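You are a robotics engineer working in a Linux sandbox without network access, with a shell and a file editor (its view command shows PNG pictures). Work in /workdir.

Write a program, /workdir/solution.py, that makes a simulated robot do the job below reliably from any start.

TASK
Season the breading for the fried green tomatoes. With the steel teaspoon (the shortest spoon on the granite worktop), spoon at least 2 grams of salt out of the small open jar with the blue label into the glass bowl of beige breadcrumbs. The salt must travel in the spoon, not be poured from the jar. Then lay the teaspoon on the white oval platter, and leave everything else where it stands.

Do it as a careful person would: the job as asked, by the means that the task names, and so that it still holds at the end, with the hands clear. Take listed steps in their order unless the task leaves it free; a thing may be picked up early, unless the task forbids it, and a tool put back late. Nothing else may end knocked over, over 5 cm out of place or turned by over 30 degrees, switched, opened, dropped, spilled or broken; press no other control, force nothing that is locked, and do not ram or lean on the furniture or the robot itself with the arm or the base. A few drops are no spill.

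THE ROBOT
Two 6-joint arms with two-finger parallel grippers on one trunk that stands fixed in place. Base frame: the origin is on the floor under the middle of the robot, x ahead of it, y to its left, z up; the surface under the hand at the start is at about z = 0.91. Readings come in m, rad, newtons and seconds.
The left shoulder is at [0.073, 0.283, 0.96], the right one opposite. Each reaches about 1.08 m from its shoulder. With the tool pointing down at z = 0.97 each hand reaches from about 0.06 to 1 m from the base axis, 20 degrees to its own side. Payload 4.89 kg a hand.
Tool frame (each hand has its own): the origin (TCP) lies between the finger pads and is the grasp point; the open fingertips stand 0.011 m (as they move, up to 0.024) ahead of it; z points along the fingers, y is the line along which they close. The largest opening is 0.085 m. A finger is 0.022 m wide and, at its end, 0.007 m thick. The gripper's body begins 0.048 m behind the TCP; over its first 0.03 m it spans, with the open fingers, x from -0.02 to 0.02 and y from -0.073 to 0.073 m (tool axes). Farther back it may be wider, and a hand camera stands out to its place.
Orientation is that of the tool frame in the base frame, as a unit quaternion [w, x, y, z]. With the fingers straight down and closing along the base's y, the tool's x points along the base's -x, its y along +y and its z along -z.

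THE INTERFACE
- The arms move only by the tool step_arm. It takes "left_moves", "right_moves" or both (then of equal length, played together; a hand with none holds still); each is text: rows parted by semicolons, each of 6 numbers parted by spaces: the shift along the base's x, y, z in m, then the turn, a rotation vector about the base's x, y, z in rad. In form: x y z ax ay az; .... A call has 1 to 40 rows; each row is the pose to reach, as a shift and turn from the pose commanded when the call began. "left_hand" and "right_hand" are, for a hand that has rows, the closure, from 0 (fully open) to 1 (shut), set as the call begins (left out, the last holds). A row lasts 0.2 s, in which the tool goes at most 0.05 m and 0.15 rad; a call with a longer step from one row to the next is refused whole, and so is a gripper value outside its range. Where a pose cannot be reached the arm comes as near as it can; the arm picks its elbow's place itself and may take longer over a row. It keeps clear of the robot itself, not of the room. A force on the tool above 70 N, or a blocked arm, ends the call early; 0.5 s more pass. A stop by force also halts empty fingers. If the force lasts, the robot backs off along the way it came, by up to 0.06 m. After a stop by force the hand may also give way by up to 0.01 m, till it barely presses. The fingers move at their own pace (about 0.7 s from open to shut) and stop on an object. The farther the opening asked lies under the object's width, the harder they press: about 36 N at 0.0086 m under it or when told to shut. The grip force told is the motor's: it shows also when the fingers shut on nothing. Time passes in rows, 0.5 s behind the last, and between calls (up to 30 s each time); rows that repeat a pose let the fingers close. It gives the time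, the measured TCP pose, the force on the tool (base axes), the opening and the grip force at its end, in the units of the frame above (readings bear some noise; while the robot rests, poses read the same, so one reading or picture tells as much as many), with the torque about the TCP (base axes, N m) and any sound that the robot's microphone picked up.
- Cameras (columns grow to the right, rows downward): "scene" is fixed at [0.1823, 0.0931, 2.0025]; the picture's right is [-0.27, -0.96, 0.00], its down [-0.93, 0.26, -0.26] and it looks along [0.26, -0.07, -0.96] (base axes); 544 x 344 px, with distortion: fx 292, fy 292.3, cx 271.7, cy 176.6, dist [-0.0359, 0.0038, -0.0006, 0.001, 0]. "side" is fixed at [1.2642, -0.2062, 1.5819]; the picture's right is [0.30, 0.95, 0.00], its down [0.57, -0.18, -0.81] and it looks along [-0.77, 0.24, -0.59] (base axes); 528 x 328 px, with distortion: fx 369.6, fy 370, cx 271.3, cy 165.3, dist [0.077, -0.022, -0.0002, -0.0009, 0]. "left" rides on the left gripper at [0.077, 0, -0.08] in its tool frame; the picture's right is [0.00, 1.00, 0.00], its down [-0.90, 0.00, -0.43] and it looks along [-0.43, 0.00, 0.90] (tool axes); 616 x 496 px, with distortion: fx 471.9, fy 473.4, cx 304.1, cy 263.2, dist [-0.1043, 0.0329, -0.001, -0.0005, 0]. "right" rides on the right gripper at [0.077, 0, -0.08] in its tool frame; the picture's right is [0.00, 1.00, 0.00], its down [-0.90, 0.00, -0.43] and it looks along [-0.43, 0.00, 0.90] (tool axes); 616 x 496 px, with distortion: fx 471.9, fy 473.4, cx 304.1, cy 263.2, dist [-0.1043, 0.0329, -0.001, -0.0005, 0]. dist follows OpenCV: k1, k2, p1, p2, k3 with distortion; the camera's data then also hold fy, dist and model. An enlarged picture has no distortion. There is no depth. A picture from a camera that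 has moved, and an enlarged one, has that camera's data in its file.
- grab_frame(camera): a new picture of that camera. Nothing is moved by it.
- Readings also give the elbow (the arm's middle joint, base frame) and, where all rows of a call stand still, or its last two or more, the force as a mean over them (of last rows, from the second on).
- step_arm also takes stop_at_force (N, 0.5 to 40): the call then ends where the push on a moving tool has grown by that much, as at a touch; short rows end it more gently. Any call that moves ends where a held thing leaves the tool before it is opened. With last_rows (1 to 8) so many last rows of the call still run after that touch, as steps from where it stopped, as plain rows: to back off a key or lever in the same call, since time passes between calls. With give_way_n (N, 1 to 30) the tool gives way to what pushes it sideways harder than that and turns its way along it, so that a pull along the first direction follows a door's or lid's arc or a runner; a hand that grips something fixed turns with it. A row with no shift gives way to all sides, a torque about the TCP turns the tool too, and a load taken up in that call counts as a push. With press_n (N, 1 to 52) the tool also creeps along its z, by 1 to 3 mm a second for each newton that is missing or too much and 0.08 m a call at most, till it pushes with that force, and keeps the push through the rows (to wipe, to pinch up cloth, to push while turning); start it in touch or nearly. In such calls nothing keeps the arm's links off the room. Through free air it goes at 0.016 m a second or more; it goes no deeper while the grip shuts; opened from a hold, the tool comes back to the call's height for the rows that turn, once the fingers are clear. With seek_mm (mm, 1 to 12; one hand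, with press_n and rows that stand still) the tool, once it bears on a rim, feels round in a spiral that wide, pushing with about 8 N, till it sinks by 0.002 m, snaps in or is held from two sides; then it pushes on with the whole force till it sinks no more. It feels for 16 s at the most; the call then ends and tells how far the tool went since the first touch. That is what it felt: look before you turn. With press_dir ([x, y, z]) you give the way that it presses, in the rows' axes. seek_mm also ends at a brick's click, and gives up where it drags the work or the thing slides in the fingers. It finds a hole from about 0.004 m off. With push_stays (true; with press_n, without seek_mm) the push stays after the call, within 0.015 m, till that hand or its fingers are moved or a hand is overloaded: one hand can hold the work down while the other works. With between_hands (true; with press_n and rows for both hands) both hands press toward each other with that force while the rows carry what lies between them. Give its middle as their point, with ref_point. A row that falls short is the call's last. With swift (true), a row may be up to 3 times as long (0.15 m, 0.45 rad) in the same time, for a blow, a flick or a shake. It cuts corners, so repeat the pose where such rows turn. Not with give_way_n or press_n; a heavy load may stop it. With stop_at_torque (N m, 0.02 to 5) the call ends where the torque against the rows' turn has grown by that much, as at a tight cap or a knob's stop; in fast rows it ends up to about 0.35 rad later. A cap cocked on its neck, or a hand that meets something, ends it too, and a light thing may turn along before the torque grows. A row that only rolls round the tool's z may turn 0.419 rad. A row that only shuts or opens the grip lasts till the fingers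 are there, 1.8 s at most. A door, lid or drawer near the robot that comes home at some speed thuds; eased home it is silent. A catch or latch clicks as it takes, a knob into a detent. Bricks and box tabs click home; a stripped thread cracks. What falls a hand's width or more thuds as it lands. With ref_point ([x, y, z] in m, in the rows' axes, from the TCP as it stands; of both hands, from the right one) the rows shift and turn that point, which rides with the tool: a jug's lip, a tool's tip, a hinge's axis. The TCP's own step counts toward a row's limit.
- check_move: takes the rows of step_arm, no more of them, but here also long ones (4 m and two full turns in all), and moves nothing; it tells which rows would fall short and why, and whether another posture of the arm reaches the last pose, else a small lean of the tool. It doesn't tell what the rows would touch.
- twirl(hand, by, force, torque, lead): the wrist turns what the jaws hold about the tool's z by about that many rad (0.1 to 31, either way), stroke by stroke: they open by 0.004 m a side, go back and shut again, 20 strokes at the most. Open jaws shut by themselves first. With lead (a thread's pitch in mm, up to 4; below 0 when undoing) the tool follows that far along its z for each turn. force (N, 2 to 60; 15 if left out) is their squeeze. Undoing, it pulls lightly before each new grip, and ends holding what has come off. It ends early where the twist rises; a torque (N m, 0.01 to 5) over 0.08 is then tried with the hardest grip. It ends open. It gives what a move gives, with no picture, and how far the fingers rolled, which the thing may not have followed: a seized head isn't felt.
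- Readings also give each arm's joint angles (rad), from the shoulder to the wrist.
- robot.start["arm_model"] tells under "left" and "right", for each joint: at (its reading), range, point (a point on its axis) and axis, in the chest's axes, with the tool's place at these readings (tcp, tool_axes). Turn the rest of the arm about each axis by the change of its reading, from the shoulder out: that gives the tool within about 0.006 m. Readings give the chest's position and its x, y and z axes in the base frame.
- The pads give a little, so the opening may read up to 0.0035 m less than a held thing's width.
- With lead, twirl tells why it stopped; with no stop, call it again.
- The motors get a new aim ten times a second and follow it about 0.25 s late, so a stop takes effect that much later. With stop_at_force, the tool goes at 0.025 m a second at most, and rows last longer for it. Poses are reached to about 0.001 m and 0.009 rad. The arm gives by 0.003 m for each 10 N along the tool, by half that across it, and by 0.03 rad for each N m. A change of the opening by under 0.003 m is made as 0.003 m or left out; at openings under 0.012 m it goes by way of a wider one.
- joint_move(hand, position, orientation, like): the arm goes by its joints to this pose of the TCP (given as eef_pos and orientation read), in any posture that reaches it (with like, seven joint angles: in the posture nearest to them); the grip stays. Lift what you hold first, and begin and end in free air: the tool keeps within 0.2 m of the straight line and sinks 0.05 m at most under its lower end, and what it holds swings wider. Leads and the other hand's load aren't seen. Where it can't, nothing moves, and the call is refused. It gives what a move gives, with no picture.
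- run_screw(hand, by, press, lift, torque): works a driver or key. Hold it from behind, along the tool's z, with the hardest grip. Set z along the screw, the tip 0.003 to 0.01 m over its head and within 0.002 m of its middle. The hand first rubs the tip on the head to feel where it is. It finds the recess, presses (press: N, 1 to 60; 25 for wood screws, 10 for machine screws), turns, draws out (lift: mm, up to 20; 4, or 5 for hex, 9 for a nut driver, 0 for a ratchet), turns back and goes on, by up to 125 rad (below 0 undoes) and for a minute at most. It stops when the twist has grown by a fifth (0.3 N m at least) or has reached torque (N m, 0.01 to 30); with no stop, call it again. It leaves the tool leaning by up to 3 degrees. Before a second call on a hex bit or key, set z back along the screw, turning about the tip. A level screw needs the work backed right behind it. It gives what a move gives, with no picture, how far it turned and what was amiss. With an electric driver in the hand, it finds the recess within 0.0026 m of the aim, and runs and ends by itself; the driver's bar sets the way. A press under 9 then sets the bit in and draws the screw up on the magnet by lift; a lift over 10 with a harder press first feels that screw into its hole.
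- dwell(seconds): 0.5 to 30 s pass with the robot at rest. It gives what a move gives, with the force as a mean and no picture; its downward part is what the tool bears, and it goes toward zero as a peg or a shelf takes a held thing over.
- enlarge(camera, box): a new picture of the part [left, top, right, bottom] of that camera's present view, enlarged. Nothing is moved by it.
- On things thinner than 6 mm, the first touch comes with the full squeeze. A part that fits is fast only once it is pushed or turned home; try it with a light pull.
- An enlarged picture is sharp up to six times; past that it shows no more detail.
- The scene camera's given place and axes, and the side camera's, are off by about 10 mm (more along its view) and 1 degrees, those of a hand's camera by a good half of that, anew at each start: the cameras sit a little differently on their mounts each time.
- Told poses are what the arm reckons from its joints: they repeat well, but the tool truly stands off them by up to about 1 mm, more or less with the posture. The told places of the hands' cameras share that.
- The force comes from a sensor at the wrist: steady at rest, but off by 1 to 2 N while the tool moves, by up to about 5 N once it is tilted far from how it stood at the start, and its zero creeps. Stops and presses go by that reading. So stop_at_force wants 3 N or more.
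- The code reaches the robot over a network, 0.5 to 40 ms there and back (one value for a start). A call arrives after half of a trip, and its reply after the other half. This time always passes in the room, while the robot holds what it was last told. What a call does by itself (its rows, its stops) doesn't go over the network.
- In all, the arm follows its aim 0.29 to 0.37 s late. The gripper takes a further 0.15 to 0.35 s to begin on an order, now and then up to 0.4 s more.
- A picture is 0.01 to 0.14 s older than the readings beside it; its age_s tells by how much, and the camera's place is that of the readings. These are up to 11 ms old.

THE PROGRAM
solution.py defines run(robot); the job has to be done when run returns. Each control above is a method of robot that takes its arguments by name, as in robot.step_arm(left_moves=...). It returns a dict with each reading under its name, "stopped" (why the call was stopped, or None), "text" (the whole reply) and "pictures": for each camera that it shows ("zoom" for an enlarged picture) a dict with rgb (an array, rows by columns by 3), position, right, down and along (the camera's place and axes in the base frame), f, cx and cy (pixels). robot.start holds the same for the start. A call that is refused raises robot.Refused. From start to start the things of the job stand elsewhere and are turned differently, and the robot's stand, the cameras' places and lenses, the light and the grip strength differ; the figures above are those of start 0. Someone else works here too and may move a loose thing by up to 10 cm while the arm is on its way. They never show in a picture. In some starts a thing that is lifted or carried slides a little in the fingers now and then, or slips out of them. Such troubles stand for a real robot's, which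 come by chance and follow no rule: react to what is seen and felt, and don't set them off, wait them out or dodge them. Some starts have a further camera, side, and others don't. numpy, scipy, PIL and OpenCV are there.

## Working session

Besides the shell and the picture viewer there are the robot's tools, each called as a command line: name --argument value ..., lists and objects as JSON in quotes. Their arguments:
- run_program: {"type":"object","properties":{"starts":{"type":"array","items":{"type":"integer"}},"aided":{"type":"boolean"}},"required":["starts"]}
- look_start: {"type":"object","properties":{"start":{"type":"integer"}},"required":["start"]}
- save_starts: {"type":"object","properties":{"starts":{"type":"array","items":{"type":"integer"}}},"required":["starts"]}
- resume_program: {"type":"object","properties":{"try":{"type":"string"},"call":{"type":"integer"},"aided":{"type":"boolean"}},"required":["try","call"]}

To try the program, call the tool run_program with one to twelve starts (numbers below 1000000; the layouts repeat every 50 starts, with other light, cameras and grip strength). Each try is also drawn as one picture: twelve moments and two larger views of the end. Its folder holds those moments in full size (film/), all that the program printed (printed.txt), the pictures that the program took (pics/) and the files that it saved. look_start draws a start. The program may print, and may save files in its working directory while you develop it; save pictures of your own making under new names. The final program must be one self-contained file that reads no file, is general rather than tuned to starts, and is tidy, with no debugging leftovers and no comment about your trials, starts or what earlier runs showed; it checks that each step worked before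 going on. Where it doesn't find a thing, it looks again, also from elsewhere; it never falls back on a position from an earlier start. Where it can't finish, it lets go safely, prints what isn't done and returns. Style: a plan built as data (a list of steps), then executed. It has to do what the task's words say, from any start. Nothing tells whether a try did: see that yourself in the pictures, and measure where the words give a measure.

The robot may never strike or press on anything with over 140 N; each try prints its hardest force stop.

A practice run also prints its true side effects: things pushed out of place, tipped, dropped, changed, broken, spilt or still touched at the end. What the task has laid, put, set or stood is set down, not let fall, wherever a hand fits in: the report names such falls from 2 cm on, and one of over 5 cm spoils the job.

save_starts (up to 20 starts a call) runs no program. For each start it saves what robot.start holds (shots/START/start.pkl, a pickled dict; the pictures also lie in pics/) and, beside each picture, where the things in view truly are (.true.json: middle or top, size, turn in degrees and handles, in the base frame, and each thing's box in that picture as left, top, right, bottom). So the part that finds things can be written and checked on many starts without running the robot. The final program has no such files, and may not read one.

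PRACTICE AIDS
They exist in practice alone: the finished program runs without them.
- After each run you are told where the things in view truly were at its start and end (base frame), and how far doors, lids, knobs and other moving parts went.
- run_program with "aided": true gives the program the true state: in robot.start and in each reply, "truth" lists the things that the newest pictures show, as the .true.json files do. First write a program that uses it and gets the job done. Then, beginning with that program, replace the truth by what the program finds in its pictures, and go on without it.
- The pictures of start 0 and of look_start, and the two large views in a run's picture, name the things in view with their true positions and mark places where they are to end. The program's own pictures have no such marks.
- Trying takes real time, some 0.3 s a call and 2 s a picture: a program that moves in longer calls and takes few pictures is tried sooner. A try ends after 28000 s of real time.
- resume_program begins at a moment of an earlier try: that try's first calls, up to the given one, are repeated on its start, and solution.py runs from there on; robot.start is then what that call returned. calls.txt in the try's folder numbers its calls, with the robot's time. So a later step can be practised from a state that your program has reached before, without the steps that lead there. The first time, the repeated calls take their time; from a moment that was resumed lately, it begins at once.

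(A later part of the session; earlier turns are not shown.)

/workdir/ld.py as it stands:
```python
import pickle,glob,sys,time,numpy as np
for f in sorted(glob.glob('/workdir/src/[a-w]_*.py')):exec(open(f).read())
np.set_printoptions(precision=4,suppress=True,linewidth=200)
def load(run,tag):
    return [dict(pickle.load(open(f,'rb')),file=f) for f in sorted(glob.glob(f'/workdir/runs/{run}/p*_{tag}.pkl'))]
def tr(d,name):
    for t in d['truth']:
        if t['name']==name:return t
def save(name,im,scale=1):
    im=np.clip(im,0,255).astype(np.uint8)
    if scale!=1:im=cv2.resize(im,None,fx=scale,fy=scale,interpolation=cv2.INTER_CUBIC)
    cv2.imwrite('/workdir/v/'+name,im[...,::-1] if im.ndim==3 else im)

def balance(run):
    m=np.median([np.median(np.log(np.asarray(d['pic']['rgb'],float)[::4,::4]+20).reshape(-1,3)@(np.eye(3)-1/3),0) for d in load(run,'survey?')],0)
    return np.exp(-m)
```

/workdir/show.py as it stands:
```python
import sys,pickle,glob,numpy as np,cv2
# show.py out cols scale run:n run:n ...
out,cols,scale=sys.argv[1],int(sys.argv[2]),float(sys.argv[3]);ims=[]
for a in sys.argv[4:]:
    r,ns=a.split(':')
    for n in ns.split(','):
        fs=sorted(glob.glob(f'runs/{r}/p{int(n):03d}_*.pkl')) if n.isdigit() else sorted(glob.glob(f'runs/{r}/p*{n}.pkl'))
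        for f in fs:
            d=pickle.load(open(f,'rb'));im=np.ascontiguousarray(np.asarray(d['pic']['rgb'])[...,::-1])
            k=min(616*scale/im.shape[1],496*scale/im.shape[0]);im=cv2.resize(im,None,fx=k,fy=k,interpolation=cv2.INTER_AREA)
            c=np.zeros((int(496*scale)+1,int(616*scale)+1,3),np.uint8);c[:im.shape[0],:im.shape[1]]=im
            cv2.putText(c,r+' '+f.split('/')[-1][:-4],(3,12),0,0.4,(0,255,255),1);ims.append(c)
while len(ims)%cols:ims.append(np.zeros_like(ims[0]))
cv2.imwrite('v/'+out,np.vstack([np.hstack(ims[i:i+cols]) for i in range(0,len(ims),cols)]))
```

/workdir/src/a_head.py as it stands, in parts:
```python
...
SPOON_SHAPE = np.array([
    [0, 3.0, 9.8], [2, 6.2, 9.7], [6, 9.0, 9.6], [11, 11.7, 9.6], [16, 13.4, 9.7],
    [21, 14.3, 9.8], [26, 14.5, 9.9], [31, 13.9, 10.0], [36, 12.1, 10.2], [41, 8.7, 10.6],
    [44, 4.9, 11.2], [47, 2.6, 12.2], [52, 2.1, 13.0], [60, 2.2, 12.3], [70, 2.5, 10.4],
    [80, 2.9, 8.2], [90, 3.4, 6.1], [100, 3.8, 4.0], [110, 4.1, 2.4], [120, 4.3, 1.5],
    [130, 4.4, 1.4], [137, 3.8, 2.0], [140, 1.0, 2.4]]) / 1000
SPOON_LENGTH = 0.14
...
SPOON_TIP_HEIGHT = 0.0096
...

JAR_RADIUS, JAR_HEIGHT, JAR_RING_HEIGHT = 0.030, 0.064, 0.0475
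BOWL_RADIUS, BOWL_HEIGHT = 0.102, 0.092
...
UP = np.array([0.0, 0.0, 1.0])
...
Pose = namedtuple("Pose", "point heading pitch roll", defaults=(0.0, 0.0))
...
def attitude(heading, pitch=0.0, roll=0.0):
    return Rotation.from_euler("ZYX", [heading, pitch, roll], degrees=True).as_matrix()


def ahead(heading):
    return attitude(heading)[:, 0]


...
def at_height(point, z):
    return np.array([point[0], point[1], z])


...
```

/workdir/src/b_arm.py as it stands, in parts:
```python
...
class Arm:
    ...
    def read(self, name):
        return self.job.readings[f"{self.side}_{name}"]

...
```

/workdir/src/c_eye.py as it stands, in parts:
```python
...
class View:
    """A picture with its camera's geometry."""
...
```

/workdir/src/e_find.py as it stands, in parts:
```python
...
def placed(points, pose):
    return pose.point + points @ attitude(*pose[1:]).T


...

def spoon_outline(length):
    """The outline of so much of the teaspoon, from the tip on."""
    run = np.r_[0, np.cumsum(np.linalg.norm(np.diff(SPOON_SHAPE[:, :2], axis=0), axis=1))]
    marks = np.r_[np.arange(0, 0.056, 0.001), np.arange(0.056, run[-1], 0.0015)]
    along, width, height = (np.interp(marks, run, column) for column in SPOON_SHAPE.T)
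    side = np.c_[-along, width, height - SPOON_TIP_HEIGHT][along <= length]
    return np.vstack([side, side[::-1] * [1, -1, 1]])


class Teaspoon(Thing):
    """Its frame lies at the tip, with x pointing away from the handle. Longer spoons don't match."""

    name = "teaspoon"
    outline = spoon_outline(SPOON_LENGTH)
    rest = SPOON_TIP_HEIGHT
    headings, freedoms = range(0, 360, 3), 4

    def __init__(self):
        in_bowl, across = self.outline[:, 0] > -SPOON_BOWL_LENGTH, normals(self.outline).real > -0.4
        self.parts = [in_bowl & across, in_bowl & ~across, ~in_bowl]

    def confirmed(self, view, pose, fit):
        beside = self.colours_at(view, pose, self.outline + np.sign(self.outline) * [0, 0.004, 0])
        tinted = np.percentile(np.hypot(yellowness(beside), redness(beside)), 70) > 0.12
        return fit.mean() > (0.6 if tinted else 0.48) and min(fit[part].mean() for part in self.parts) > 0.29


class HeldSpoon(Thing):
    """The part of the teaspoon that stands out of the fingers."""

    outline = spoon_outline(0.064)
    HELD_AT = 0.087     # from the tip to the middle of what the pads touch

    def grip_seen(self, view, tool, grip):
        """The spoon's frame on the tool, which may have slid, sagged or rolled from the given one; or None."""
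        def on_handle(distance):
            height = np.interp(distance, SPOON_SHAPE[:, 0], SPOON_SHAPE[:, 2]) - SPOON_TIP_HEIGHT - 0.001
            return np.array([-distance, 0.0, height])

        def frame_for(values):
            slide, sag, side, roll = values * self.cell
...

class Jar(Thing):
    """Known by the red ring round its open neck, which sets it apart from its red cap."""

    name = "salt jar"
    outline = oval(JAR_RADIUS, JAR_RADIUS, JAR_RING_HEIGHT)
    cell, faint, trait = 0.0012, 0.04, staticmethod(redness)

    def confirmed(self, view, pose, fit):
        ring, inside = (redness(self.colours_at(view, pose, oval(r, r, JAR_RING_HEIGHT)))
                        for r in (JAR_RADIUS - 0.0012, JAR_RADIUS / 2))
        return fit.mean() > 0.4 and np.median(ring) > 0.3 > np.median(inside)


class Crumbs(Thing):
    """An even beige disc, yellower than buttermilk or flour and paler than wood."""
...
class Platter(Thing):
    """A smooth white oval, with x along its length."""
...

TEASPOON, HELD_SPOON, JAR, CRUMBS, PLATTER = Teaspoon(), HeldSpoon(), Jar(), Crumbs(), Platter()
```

run_program --starts '[2,3,9,17,6,7,10,12]' --aided true

```text
start 2: the program ran to its end; ended at 90 s after 65 calls; force stops 0; side effects: teaspoon was let fall 3 cm into its place; picture: runs/030_start2/film.png
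truly, at the start (base frame, m): teaspoon middle [0.402, -0.3, 0.917], turned 15.0 degrees; salt jar middle [0.474, -0.079, 0.942], turned 144.0 degrees; crumb bowl middle [0.871, 0.084, 0.956], turned -90.0 degrees; serving platter middle [0.37, 0.2, 0.924], turned -90.0 degrees; salt jar cap middle [0.62, -0.25, 0.918], turned -90.0 degrees; glass lid middle [0.87, -0.287, 1.093], turned -109.0 degrees; electric skillet middle [0.868, -0.281, 0.992], turned -90.0 degrees; green tomato slice middle [0.6, 0.059, 0.92], turned 98.0 degrees; bamboo board middle [0.845, -0.294, 0.919], turned -90.0 degrees; green tomato slice middle [0.706, 0.059, 0.92], turned -90.0 degrees; green tomato slice middle [0.593, 0.144, 0.92], turned 145.0 degrees; dial thermometer middle [0.943, -0.209, 1.029], turned 169.0 degrees; green tomato slice middle [0.604, 0.224, 0.92], turned -168.0 degrees; baking tray middle [0.641, 0.174, 0.922], turned -92.0 degrees; paper towel middle [0.641, 0.173, 0.914], its own corners [[0.534, 0.352, 0.915], [0.524, 0.0, 0.914], [0.748, -0.006, 0.914], [0.758, 0.346, 0.914]], 100% lying open; green tomato slice middle [0.594, 0.303, 0.92], turned -121.0 degrees
truly, at the end (base frame, m): teaspoon middle [0.461, -0.099, 0.973], turned 57.0 degrees; salt jar middle [0.474, -0.079, 0.942], turned 145.0 degrees; crumb bowl middle [0.871, 0.084, 0.956], turned -90.0 degrees; serving platter middle [0.37, 0.2, 0.924], turned -90.0 degrees; salt jar cap middle [0.62, -0.25, 0.918], turned -90.0 degrees; green tomato slice middle [0.6, 0.059, 0.92], turned 98.0 degrees; green tomato slice middle [0.593, 0.144, 0.92], turned 145.0 degrees; green tomato slice middle [0.706, 0.059, 0.92], turned -90.0 degrees; baking tray middle [0.641, 0.174, 0.922], turned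 -92.0 degrees; paper towel middle [0.641, 0.173, 0.914], its own corners [[0.534, 0.352, 0.915], [0.524, 0.0, 0.914], [0.748, -0.006, 0.914], [0.758, 0.346, 0.914]], 100% lying open; glass lid middle [0.87, -0.287, 1.093], turned -109.0 degrees
k 1 released [0.009 0.012 0.085] [55. 10. -0.] now [-0.012 -0.021  0.063] 57.0 48 {'size': [0.14, 0.029, 0.014], 'foot_top_z': [0.916, 1.029], 'handles': [[0.454, -0.11, 0.987]]}
take

start 3: the program ran to its end; ended at 91 s after 65 calls; force stops 0; side effects: teaspoon was let fall 4 cm into its place; picture: runs/030_start3/film.png
truly, at the start (base frame, m): teaspoon middle [0.343, -0.228, 0.917], turned -166.0 degrees; salt jar middle [0.392, 0.018, 0.942], turned 169.0 degrees; crumb bowl middle [0.821, 0.134, 0.956], turned -90.0 degrees; serving platter middle [0.32, 0.25, 0.924], turned -90.0 degrees; green tomato slice middle [0.543, 0.194, 0.92], turned 145.0 degrees; green tomato slice middle [0.554, 0.274, 0.92], turned -168.0 degrees; baking tray middle [0.591, 0.224, 0.922], turned -92.0 degrees; paper towel middle [0.591, 0.223, 0.914], its own corners [[0.484, 0.402, 0.915], [0.474, 0.05, 0.914], [0.698, 0.044, 0.914], [0.708, 0.396, 0.914]], 100% lying open; green tomato slice middle [0.544, 0.353, 0.92], turned -121.0 degrees; green tomato slice middle [0.55, 0.109, 0.92], turned 98.0 degrees; green tomato slice middle [0.663, 0.257, 0.92], turned 4.0 degrees; salt jar cap middle [0.57, -0.2, 0.918], turned -90.0 degrees; green tomato slice middle [0.666, 0.185, 0.921], turned -43.0 degrees; green tomato slice middle [0.653, 0.343, 0.92], turned 51.0 degrees; green tomato slice middle [0.656, 0.109, 0.92], turned -90.0 degrees; glass lid middle [0.82, -0.237, 1.093], turned -109.0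 degrees
truly, at the end (base frame, m): teaspoon middle [0.38, -0.003, 0.973], turned 59.0 degrees; salt jar middle [0.392, 0.018, 0.942], turned 169.0 degrees; crumb bowl middle [0.821, 0.134, 0.956], turned -90.0 degrees; serving platter middle [0.32, 0.25, 0.924], turned -90.0 degrees; salt jar cap middle [0.57, -0.2, 0.918], turned -90.0 degrees; green tomato slice middle [0.55, 0.109, 0.92], turned 98.0 degrees; green tomato slice middle [0.543, 0.194, 0.92], turned 145.0 degrees; green tomato slice middle [0.656, 0.109, 0.92], turned -90.0 degrees; baking tray middle [0.591, 0.224, 0.922], turned -92.0 degrees; paper towel middle [0.591, 0.223, 0.914], its own corners [[0.484, 0.402, 0.915], [0.474, 0.05, 0.914], [0.698, 0.044, 0.914], [0.708, 0.396, 0.914]], 100% lying open
k 2 released [0.007 0.009 0.056] [54. 40. -1.] now [-0.012 -0.02   0.062] 59.0 50 {'size': [0.14, 0.029, 0.014], 'foot_top_z': [0.914, 1.032], 'handles': [[0.374, -0.014, 0.988]]}
take

start 9: the program ran to its end; ended at 116 s after 86 calls; force stops 0; side effects: teaspoon was let fall 2 cm into its place; picture: runs/030_start9/film.png
truly, at the start (base frame, m): teaspoon middle [0.297, -0.046, 0.917], turned -5.0 degrees; salt jar middle [0.465, 0.009, 0.942], turned 7.0 degrees; crumb bowl middle [0.821, 0.184, 0.956], turned -90.0 degrees; serving platter middle [0.29, 0.25, 0.924], turned 86.0 degrees; salt jar cap middle [0.57, -0.15, 0.918], turned -90.0 degrees; green tomato slice middle [0.543, 0.244, 0.92], turned 145.0 degrees; green tomato slice middle [0.554, 0.324, 0.92], turned -168.0 degrees; green tomato slice middle [0.544, 0.403, 0.92], turned -121.0 degrees; baking tray middle [0.591, 0.274, 0.922], turned -92.0 degrees; green tomato slice middle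 [0.55, 0.159, 0.92], turned 98.0 degrees; paper towel middle [0.591, 0.273, 0.914], its own corners [[0.484, 0.452, 0.915], [0.474, 0.1, 0.914], [0.698, 0.094, 0.914], [0.708, 0.446, 0.914]], 100% lying open; glass lid middle [0.82, -0.187, 1.093], turned -109.0 degrees; green tomato slice middle [0.663, 0.307, 0.92], turned 4.0 degrees; green tomato slice middle [0.653, 0.393, 0.92], turned 51.0 degrees; green tomato slice middle [0.666, 0.235, 0.921], turned -43.0 degrees; green tomato slice middle [0.656, 0.16, 0.92], turned -90.0 degrees
truly, at the end (base frame, m): teaspoon middle [0.452, -0.015, 0.977], turned 63.0 degrees; salt jar middle [0.465, 0.009, 0.942], turned 7.0 degrees; crumb bowl middle [0.821, 0.184, 0.956], turned -90.0 degrees; serving platter middle [0.29, 0.25, 0.924], turned 86.0 degrees; salt jar cap middle [0.57, -0.15, 0.918], turned -90.0 degrees; green tomato slice middle [0.55, 0.159, 0.92], turned 98.0 degrees; green tomato slice middle [0.656, 0.16, 0.92], turned -90.0 degrees; glass lid middle [0.82, -0.187, 1.093], turned -109.0 degrees; green tomato slice middle [0.543, 0.244, 0.92], turned 145.0 degrees; electric skillet middle [0.818, -0.181, 0.992], turned -90.0 degrees; bamboo board middle [0.795, -0.193, 0.919], turned -90.0 degrees; green tomato slice middle [0.666, 0.235, 0.921], turned -43.0 degrees; paper towel middle [0.591, 0.273, 0.914], its own corners [[0.484, 0.452, 0.915], [0.474, 0.1, 0.914], [0.698, 0.094, 0.914], [0.708, 0.446, 0.914]], 100% lying open; baking tray middle [0.591, 0.274, 0.922], turned -92.0 degrees
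While trying to take the teaspoon: the teaspoon slipped out of the fingers.
k 3 released [-0.001 -0.002  0.044] [60. 70.  0.] now [-0.013 -0.025  0.067] 63.0 62 {'size': [0.14, 0.029, 0.014], 'foot_top_z': [0.911, 1.043], 'handles': [[0.448, -0.023, 0.994]]}
take settle take

start 17: the program ran to its end; ended at 96 s after 68 calls; force stops 0; side effects: none; picture: runs/030_start17/film.png
truly, at the start (base frame, m): teaspoon middle [0.299, -0.288, 0.917], turned -27.0 degrees; salt jar middle [0.403, -0.107, 0.942], turned -178.0 degrees; crumb bowl middle [0.821, 0.084, 0.956], turned -90.0 degrees; serving platter middle [0.32, 0.2, 0.924], turned -90.0 degrees; salt jar cap middle [0.57, -0.25, 0.918], turned -90.0 degrees; green tomato slice middle [0.554, 0.224, 0.92], turned -168.0 degrees; green tomato slice middle [0.543, 0.144, 0.92], turned 145.0 degrees; baking tray middle [0.591, 0.174, 0.922], turned -92.0 degrees; paper towel middle [0.591, 0.173, 0.914], its own corners [[0.484, 0.352, 0.915], [0.474, 0.0, 0.914], [0.698, -0.006, 0.914], [0.708, 0.346, 0.914]], 100% lying open; glass lid middle [0.82, -0.287, 1.093], turned -109.0 degrees; green tomato slice middle [0.544, 0.303, 0.92], turned -121.0 degrees; green tomato slice middle [0.55, 0.059, 0.92], turned 98.0 degrees; green tomato slice middle [0.663, 0.207, 0.92], turned 4.0 degrees; green tomato slice middle [0.666, 0.135, 0.921], turned -43.0 degrees; electric skillet middle [0.818, -0.281, 0.992], turned -90.0 degrees; green tomato slice middle [0.653, 0.293, 0.92], turned 51.0 degrees
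truly, at the end (base frame, m): teaspoon middle [0.384, -0.128, 0.979], turned 47.0 degrees; salt jar middle [0.403, -0.107, 0.942], turned -178.0 degrees; crumb bowl middle [0.821, 0.084, 0.956], turned -90.0 degrees; serving platter middle [0.32, 0.2, 0.924], turned -90.0 degrees; salt jar cap middle [0.57, -0.25, 0.918], turned -90.0 degrees; green tomato slice middle [0.55, 0.059, 0.92], turned 98.0 degrees; green tomato slice middle [0.543, 0.144, 0.92], turned 145.0 degrees; green tomato slice middle [0.656, 0.059, 0.92], turned -90.0 degrees
k 6 released [-0.004 -0.004  0.007] [46. 78. -1.] now [-0.019 -0.021  0.069] 47.0 64 {'size': [0.14, 0.029, 0.014], 'foot_top_z': [0.913, 1.045], 'handles': [[0.378, -0.135, 0.997]]}
take

start 6: the program ran to its end; ended at 97 s after 69 calls; force stops 0; side effects: none; picture: runs/030_start6/film.png
truly, at the start (base frame, m): teaspoon middle [0.291, -0.216, 0.917], turned -109.0 degrees; salt jar middle [0.433, -0.059, 0.942], turned -134.0 degrees; crumb bowl middle [0.821, 0.134, 0.956], turned -90.0 degrees; serving platter middle [0.32, 0.25, 0.924], turned -90.0 degrees; green tomato slice middle [0.653, 0.343, 0.92], turned 51.0 degrees; green tomato slice middle [0.663, 0.257, 0.92], turned 4.0 degrees; green tomato slice middle [0.554, 0.274, 0.92], turned -168.0 degrees; green tomato slice middle [0.544, 0.353, 0.92], turned -121.0 degrees; baking tray middle [0.591, 0.224, 0.922], turned -92.0 degrees; paper towel middle [0.591, 0.223, 0.914], its own corners [[0.484, 0.402, 0.915], [0.474, 0.05, 0.914], [0.698, 0.044, 0.914], [0.708, 0.396, 0.914]], 100% lying open; green tomato slice middle [0.666, 0.185, 0.921], turned -43.0 degrees; green tomato slice middle [0.543, 0.194, 0.92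], turned 145.0 degrees; buttermilk bowl middle [0.822, 0.329, 0.949], turned -90.0 degrees; green tomato slice middle [0.656, 0.11, 0.92], turned -90.0 degrees; flour bowl middle [0.71, 0.55, 0.963], turned -90.0 degrees; hot sauce cap middle [0.918, 0.225, 1.077], turned -52.0 degrees
truly, at the end (base frame, m): teaspoon middle [0.416, -0.076, 0.973], turned 46.0 degrees; salt jar middle [0.433, -0.059, 0.942], turned -134.0 degrees; crumb bowl middle [0.821, 0.134, 0.956], turned -90.0 degrees; serving platter middle [0.32, 0.25, 0.924], turned -90.0 degrees; salt jar cap middle [0.57, -0.2, 0.918], turned -90.0 degrees; green tomato slice middle [0.55, 0.109, 0.92], turned 98.0 degrees; green tomato slice middle [0.656, 0.11, 0.92], turned -90.0 degrees; green tomato slice middle [0.543, 0.194, 0.92], turned 145.0 degrees; glass lid middle [0.82, -0.237, 1.093], turned -109.0 degrees; electric skillet middle [0.818, -0.231, 0.992], turned -90.0 degrees
k 2 released [0.007 0.009 0.056] [53. 40. -0.] now [-0.016 -0.016  0.062] 46.0 50 {'size': [0.14, 0.029, 0.014], 'foot_top_z': [0.914, 1.033], 'handles': [[0.407, -0.085, 0.988]]}
take

start 7: the program ran to its end; ended at 155 s after 104 calls; force stops 0; side effects: none; picture: runs/030_start7/film.png
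truly, at the start (base frame, m): teaspoon middle [0.423, -0.219, 0.917], turned -50.0 degrees; salt jar middle [0.574, 0.014, 0.942], turned -87.0 degrees; crumb bowl middle [0.871, 0.184, 0.956], turned -90.0 degrees; serving platter middle [0.37, 0.3, 0.924], turned -90.0 degrees; green tomato slice middle [0.604, 0.324, 0.92], turned -168.0 degrees; green tomato slice middle [0.594, 0.403, 0.92], turned -121.0 degrees; green tomato slice middle [0.593, 0.244, 0.92], turned 145.0 degrees; baking tray middle [0.641, 0.274, 0.922], turned -92.0 degrees; paper towel middle [0.641, 0.273, 0.914], its own corners [[0.534, 0.452, 0.915], [0.524, 0.1, 0.914], [0.748, 0.094, 0.914], [0.758, 0.446, 0.914]], 100% lying open; green tomato slice middle [0.703, 0.392, 0.92], turned 51.0 degrees; green tomato slice middle [0.713, 0.307, 0.92], turned 4.0 degrees; green tomato slice middle [0.6, 0.159, 0.92], turned 98.0 degrees; green tomato slice middle [0.716, 0.235, 0.921], turned -43.0 degrees; salt jar cap middle [0.62, -0.15, 0.918], turned -90.0 degrees; green tomato slice middle [0.706, 0.159, 0.92], turned -90.0 degrees; dredging fork middle [0.555, 0.65, 0.921], turned -86.0 degrees
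truly, at the end (base frame, m): teaspoon middle [0.568, -0.002, 0.97], turned 66.0 degrees; salt jar middle [0.576, 0.017, 0.942], turned -86.0 degrees; crumb bowl middle [0.871, 0.184, 0.956], turned -90.0 degrees; serving platter middle [0.37, 0.3, 0.924], turned -90.0 degrees; salt jar cap middle [0.62, -0.15, 0.918], turned -90.0 degrees; green tomato slice middle [0.6, 0.159, 0.92], turned 98.0 degrees; green tomato slice middle [0.706, 0.159, 0.92], turned -90.0 degrees; green tomato slice middle [0.593, 0.244, 0.92], turned 145.0 degrees; glass lid middle [0.87, -0.187, 1.093], turned -109.0 degrees; electric skillet middle [0.868, -0.181, 0.992], turned -90.0 degrees; bamboo board middle [0.845, -0.194, 0.919], turned -90.0 degrees; green tomato slice middle [0.716, 0.235, 0.921], turned -43.0 degrees; baking tray middle [0.641, 0.274, 0.922], turned -92.0 degrees; paper towel middle [0.641, 0.273, 0.914], its own corners [[0.534, 0.452, 0.915], [0.524, 0.1, 0.914], [0.748, 0.094, 0.914], [0.758, 0.446, 0.914]], 100% lying open
truly, parts that move: heat dial turns from 0 (shut) to 220 (open) degrees: 40 at the start, 40 to 40 on the way, 40 at the end
k 10 released [0.011 0.026 0.006] [67. 54. -0.] now [-0.006 -0.016  0.06 ] 66.0 52 {'size': [0.14, 0.029, 0.014], 'foot_top_z': [0.911, 1.03], 'handles': [[0.563, -0.014, 0.985]]}
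turn settle take

start 10: the program ran to its end; ended at 114 s after 78 calls; force stops 0; side effects: none; picture: runs/030_start10/film.png
truly, at the start (base frame, m): teaspoon middle [0.322, -0.219, 0.917], turned -15.0 degrees; salt jar middle [0.487, -0.041, 0.942], turned -118.0 degrees; crumb bowl middle [0.821, 0.134, 0.956], turned -90.0 degrees; serving platter middle [0.32, 0.25, 0.924], turned -90.0 degrees; green tomato slice middle [0.554, 0.274, 0.92], turned -168.0 degrees; green tomato slice middle [0.543, 0.194, 0.92], turned 145.0 degrees; salt jar cap middle [0.57, -0.2, 0.918], turned -90.0 degrees; green tomato slice middle [0.544, 0.353, 0.92], turned -121.0 degrees; baking tray middle [0.591, 0.224, 0.922], turned -92.0 degrees; paper towel middle [0.591, 0.223, 0.914], its own corners [[0.484, 0.402, 0.915], [0.474, 0.05, 0.914], [0.698, 0.044, 0.914], [0.708, 0.396, 0.914]], 100% lying open; green tomato slice middle [0.55, 0.109, 0.92], turned 98.0 degrees; green tomato slice middle [0.663, 0.257, 0.92], turned 4.0 degrees; green tomato slice middle [0.653, 0.343, 0.92], turned 51.0 degrees; glass lid middle [0.82, -0.237, 1.093], turned -109.0 degrees; green tomato slice middle [0.666, 0.185, 0.921], turned -43.0 degrees; green tomato slice middle [0.656, 0.109, 0.92], turned -90.0 degrees
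truly, at the end (base frame, m): teaspoon middle [0.477, -0.056, 0.972], turned 57.0 degrees; salt jar middle [0.49, -0.037, 0.942], turned -118.0 degrees; crumb bowl middle [0.821, 0.134, 0.956], turned -90.0 degrees; serving platter middle [0.32, 0.25, 0.924], turned -90.0 degrees; salt jar cap middle [0.57, -0.2, 0.918], turned -90.0 degrees; green tomato slice middle [0.55, 0.109, 0.92], turned 98.0 degrees; green tomato slice middle [0.656, 0.109, 0.92], turned -90.0 degrees; glass lid middle [0.82, -0.237, 1.093], turned -109.0 degrees; green tomato slice middle [0.543, 0.194, 0.92], turned 145.0 degrees; electric skillet middle [0.818, -0.231, 0.992], turned -90.0 degrees; bamboo board middle [0.795, -0.244, 0.919], turned -90.0 degrees; green tomato slice middle [0.666, 0.185, 0.921], turned -43.0 degrees; baking tray middle [0.591, 0.224, 0.922], turned -92.0 degrees; paper towel middle [0.591, 0.223, 0.914], its own corners [[0.484, 0.402, 0.915], [0.474, 0.05, 0.914], [0.698, 0.044, 0.914], [0.708, 0.396, 0.914]], 100% lying open
k 13 released [0.015 0.023 0.03 ] [58. 38.  0.] now [-0.009 -0.014  0.061] 57.0 56 {'size': [0.14, 0.029, 0.014], 'foot_top_z': [0.909, 1.035], 'handles': [[0.47, -0.066, 0.987]]}
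take

start 12: the program ran to its end; ended at 144 s after 104 calls; force stops 0; side effects: teaspoon was let fall 3 cm into its place; picture: runs/030_start12/film.png
truly, at the start (base frame, m): teaspoon middle [0.406, -0.266, 0.917], turned -54.0 degrees; salt jar middle [0.48, -0.112, 0.942], turned -2.0 degrees; crumb bowl middle [0.871, 0.084, 0.956], turned -90.0 degrees; serving platter middle [0.37, 0.2, 0.924], turned -90.0 degrees; salt jar cap middle [0.62, -0.25, 0.918], turned -90.0 degrees; green tomato slice middle [0.593, 0.144, 0.92], turned 145.0 degrees; green tomato slice middle [0.6, 0.059, 0.92], turned 98.0 degrees; green tomato slice middle [0.604, 0.224, 0.92], turned -168.0 degrees; baking tray middle [0.641, 0.174, 0.922], turned -92.0 degrees; paper towel middle [0.641, 0.173, 0.914], its own corners [[0.534, 0.352, 0.915], [0.524, 0.0, 0.914], [0.748, -0.006, 0.914], [0.758, 0.346, 0.914]], 100% lying open; green tomato slice middle [0.594, 0.303, 0.92], turned -121.0 degrees; green tomato slice middle [0.706, 0.059, 0.92], turned -90.0 degrees; green tomato slice middle [0.716, 0.135, 0.921], turned -43.0 degrees; green tomato slice middle [0.713, 0.207, 0.92], turned 4.0 degrees; glass lid middle [0.87, -0.287, 1.093], turned -109.0 degrees; green tomato slice middle [0.703, 0.292, 0.92], turned 51.0 degrees
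truly, at the end (base frame, m): teaspoon middle [0.455, -0.15, 0.975], turned 56.0 degrees; salt jar middle [0.48, -0.112, 0.942], turned -2.0 degrees; crumb bowl middle [0.871, 0.084, 0.956], turned -90.0 degrees; serving platter middle [0.37, 0.2, 0.924], turned -90.0 degrees; salt jar cap middle [0.62, -0.25, 0.918], turned -90.0 degrees; green tomato slice middle [0.6, 0.059, 0.92], turned 98.0 degrees; green tomato slice middle [0.593, 0.144, 0.92], turned 145.0 degrees; green tomato slice middle [0.706, 0.059, 0.92], turned -90.0 degrees
k 1 released [0.009 0.012 0.084] [53. 10. -0.] now [-0.024 -0.037  0.065] 56.0 12 {'size': [0.14, 0.029, 0.014], 'foot_top_z': [0.953, 0.997], 'handles': [[0.444, -0.166, 0.979]]}
turn settle take
```

```bash
cd /workdir && export OMP_NUM_THREADS=1; python3 show.py a.png 6 0.38 030_start2:injar_zoom 030_start9:injar_zoom 030_start17:injar_zoom 030_start7:injar_zoom 030_start10:injar_zoom 030_start12:injar_zoom
```

```text
(no output)
```

View /workdir/v/a.png

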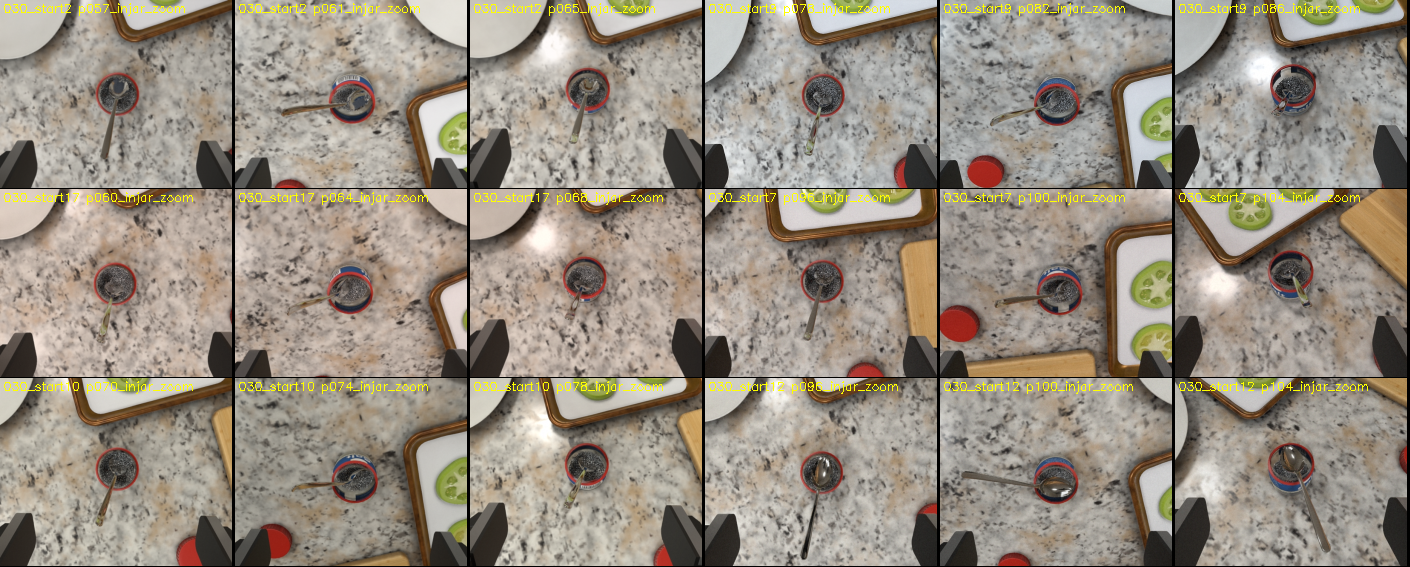

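```bash
cd /workdir && export OMP_NUM_THREADS=1; python3 - <<'EOF'
p='src/e_find.py';s=open(p).read()
s=s.replace('''def spoon_outline(length):
    """The outline of so much of the teaspoon, from the tip on."""''','''def spoon_outline(start, end):
    """The outline of the teaspoon between two distances from its tip."""''')
s=s.replace("[along <= length]\n    return np.vstack([side, side[::-1] * [1, -1, 1]])\n",'''[(along >= start) & (along <= end)]
    return np.vstack([side, side[::-1] * [1, -1, 1]])


def on_handle(distance):
    """The point of the teaspoon's handle that far from its tip."""
    height = np.interp(distance, SPOON_SHAPE[:, 0], SPOON_SHAPE[:, 2]) - SPOON_TIP_HEIGHT - 0.001
    return np.array([-distance, 0.0, height])
''')
s=s.replace('''        def on_handle(distance):
            height = np.interp(distance, SPOON_SHAPE[:, 0], SPOON_SHAPE[:, 2]) - SPOON_TIP_HEIGHT - 0.001
            return np.array([-distance, 0.0, height])

''','')
s=s.replace("spoon_outline(SPOON_LENGTH)","spoon_outline(0, SPOON_LENGTH)").replace("spoon_outline(0.064)","spoon_outline(0, 0.064)")
s=s.replace('''class Jar(Thing):''','''class LeaningSpoon(Thing):
    """The handle of a teaspoon that stands in the jar or lies across its mouth."""

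    outline = spoon_outline(0.05, SPOON_LENGTH)

    def pose_seen(self, views, jar, heading):
        """Its pose on the jar's rim, turned about as the heading; or None."""
        def pose_for(values):
            turn, pitch, side, slide = values * [0.7, 0.7, self.cell, self.cell]
            rim = jar.point + UP * (JAR_HEIGHT + 0.001) - JAR_MOUTH * ahead(heading + turn + np.degrees(side / JAR_MOUTH))
            return Pose(rim - attitude(heading + turn, pitch) @ on_handle(0.07 + slide), heading + turn, pitch)

        pose, fit = self.fit(views, pose_for, [range(-42, 43, 3), range(0, 100, 4), (-6, -3, 0, 3, 6), (-16, 0, 8)])
        self.score = fit.mean()
        return pose if fit.mean() > 0.35 else None


class Jar(Thing):''')
s=s.replace("TEASPOON, HELD_SPOON, JAR, CRUMBS, PLATTER = Teaspoon(), HeldSpoon(), Jar(), Crumbs(), Platter()","TEASPOON, HELD_SPOON, LEANING_SPOON = Teaspoon(), HeldSpoon(), LeaningSpoon()\nJAR, CRUMBS, PLATTER = Jar(), Crumbs(), Platter()")
open(p,'w').write(s)
p='src/a_head.py';s=open(p).read()
s=s.replace("JAR_RADIUS, JAR_HEIGHT, JAR_RING_HEIGHT = 0.030, 0.064, 0.0475","JAR_RADIUS, JAR_MOUTH, JAR_HEIGHT, JAR_RING_HEIGHT = 0.030, 0.025, 0.064, 0.0475")
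open(p,'w').write(s)
EOF
cat > t45.py <<'EOF'
exec(open('/workdir/ld.py').read())
for n in (2,3,9,17,6,7,10,12):
    D=load(f'030_start{n}','injar_zoom');V=[View(d['pic'],d['mount'],d['balance']) for d in D];t=tr(D[-1],'teaspoon');j=tr(D[-1],'salt jar')
    jar=Pose(at_height(j['centre'],0.91),0)
    for idx in ([0,1],[0,1,2]):
      for off in (8,150):
        t0=time.time();LEANING_SPOON.fit_=None
        p=LEANING_SPOON.pose_seen([V[i] for i in idx],jar,t['yaw']+off);e=''
        if p:
            c=placed(np.array([-0.07,0,-0.0026]),p);e=np.round(attitude(*p[1:]).T@(np.array(t['centre'])-c)*1000,1),round(p.heading-t['yaw'],1),round(p.pitch-t['tilt'],1)
        print(n,idx,off,'%.2f'%LEANING_SPOON.score,e,'%.1fs'%(time.time()-t0))
EOF
python3 t45.py
```

```text
2 [0, 1] 8 0.62 (array([14.3, -0.6,  4.1]), np.float64(0.7), np.float64(4.3)) 5.5s
2 [0, 1] 150 0.10  6.5s
2 [0, 1, 2] 8 0.61 (array([ 3.5, -0.4,  2.3]), np.float64(0.3), np.float64(3.5)) 7.7s
2 [0, 1, 2] 150 0.07  8.2s
3 [0, 1] 8 0.60 (array([0.8, 1.8, 1.4]), np.float64(-3.8), np.float64(1.2)) 5.8s
3 [0, 1] 150 0.10  6.3s
3 [0, 1, 2] 8 0.54 (array([2.3, 0.5, 1.9]), np.float64(-1.4), np.float64(3.1)) 10.6s
3 [0, 1, 2] 150 0.12  8.7s
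9 [0, 1] 8 0.46 (array([14.1,  0.1,  3.6]), np.float64(-2.2), np.float64(5.3)) 5.6s
9 [0, 1] 150 0.10  6.0s
9 [0, 1, 2] 8 0.48 (array([-2.2, -0.8,  1.2]), np.float64(-0.3), np.float64(3.5)) 7.8s
9 [0, 1, 2] 150 0.05  8.3s
17 [0, 1] 8 0.39 (array([8.9, 1.3, 3.1]), np.float64(0.1), np.float64(3.1)) 5.7s
17 [0, 1] 150 0.04  5.6s
17 [0, 1, 2] 8 0.41 (array([7.9, 1.1, 2.9]), np.float64(0.1), np.float64(4.2)) 7.3s
17 [0, 1, 2] 150 0.05  7.4s
6 [0, 1] 8 0.60 (array([3. , 1.5, 2. ]), np.float64(-3.6), np.float64(1.3)) 5.3s
6 [0, 1] 150 0.06  5.3s
6 [0, 1, 2] 8 0.59 (array([3. , 1.3, 2. ]), np.float64(-3.3), np.float64(1.4)) 7.7s
6 [0, 1, 2] 150 0.04  7.9s
7 [0, 1] 8 0.57 (array([2.2, 0.3, 2.1]), np.float64(1.3), np.float64(2.2)) 5.9s
7 [0, 1] 150 0.07  6.1s
7 [0, 1, 2] 8 0.58 (array([7.1, 0.6, 3.3]), np.float64(0.3), np.float64(3.4)) 7.9s
7 [0, 1, 2] 150 0.09  7.3s
10 [0, 1] 8 0.50 (array([3.3, 1. , 2.3]), np.float64(-4.3), np.float64(0.7)) 4.7s
10 [0, 1] 150 0.04  5.2s
10 [0, 1, 2] 8 0.48 (array([2.1, 0.6, 2. ]), np.float64(-3.4), np.float64(0.0)) 7.4s
10 [0, 1, 2] 150 0.05  7.9s
12 [0, 1] 8 0.66 (array([1.9, 0.5, 0.5]), np.float64(0.5), np.float64(-1.2)) 5.8s
12 [0, 1] 150 0.10  5.4s
12 [0, 1, 2] 8 0.63 (array([1.1, 0.3, 0.2]), np.float64(0.1), np.float64(-0.0)) 7.4s
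12 [0, 1, 2] 150 0.08  7.5s
```

```bash
cd /workdir && export OMP_NUM_THREADS=1; sed -i "s/'injar_zoom'/'injar'/; s/for idx in (\[0,1\],\[0,1,2\])/for idx in ([0,1],)/; s/for off in (8,150)/for off in (-20,8,70)/" t45.py; sed -i 's/return pose if fit.mean() > 0.35 else None/return pose if fit.mean() > 0.25 else None/' src/e_find.py; python3 t45.py | sed 's/np.float64//g'
```

```text
2 [0, 1] -20 0.64 (array([ 1.3, -0.4,  1.8]), (-0.1), (2.9)) 5.5s
2 [0, 1] 8 0.64 (array([ 1.3, -0.4,  1.8]), (-0.1), (2.9)) 5.4s
2 [0, 1] 70 0.07  5.3s
3 [0, 1] -20 0.63 (array([0.9, 1.8, 1.4]), (-3.9), (1.7)) 5.4s
3 [0, 1] 8 0.63 (array([0.8, 1.8, 1.4]), (-3.9), (1.7)) 5.5s
3 [0, 1] 70 0.09  5.5s
9 [0, 1] -20 0.44 (array([-3.3,  2.6,  0.5]), (-8.7), (4.6)) 5.7s
9 [0, 1] 8 0.44 (array([-4.6,  2.6,  0.3]), (-8.5), (4.1)) 5.4s
9 [0, 1] 70 0.07  5.6s
17 [0, 1] -20 0.38 (array([10.8,  1.4,  3.3]), (0.2), (2.9)) 5.7s
17 [0, 1] 8 0.38 (array([10.8,  1.3,  3.3]), (0.1), (2.9)) 5.6s
17 [0, 1] 70 0.10  5.5s
6 [0, 1] -20 0.62 (array([2.3, 1.5, 1.8]), (-3.7), (1.2)) 5.6s
6 [0, 1] 8 0.62 (array([2.3, 1.5, 1.8]), (-3.7), (1.2)) 5.5s
6 [0, 1] 70 0.09  5.5s
7 [0, 1] -20 0.58 (array([2.9, 0.3, 2.3]), (1.0), (2.8)) 5.6s
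7 [0, 1] 8 0.58 (array([2.9, 0.3, 2.3]), (0.9), (2.7)) 5.8s
7 [0, 1] 70 0.07  5.7s
10 [0, 1] -20 0.56 (array([2.5, 0.8, 2.1]), (-3.8), (0.3)) 5.7s
10 [0, 1] 8 0.56 (array([2.4, 0.8, 2.1]), (-3.8), (0.3)) 5.5s
10 [0, 1] 70 0.05  5.7s
12 [0, 1] -20 0.72 (array([1.7, 0.4, 0.4]), (0.4), (-0.7)) 5.6s
12 [0, 1] 8 0.72 (array([1.7, 0.4, 0.4]), (0.4), (-0.7)) 4.7s
12 [0, 1] 70 0.06  5.0s
```

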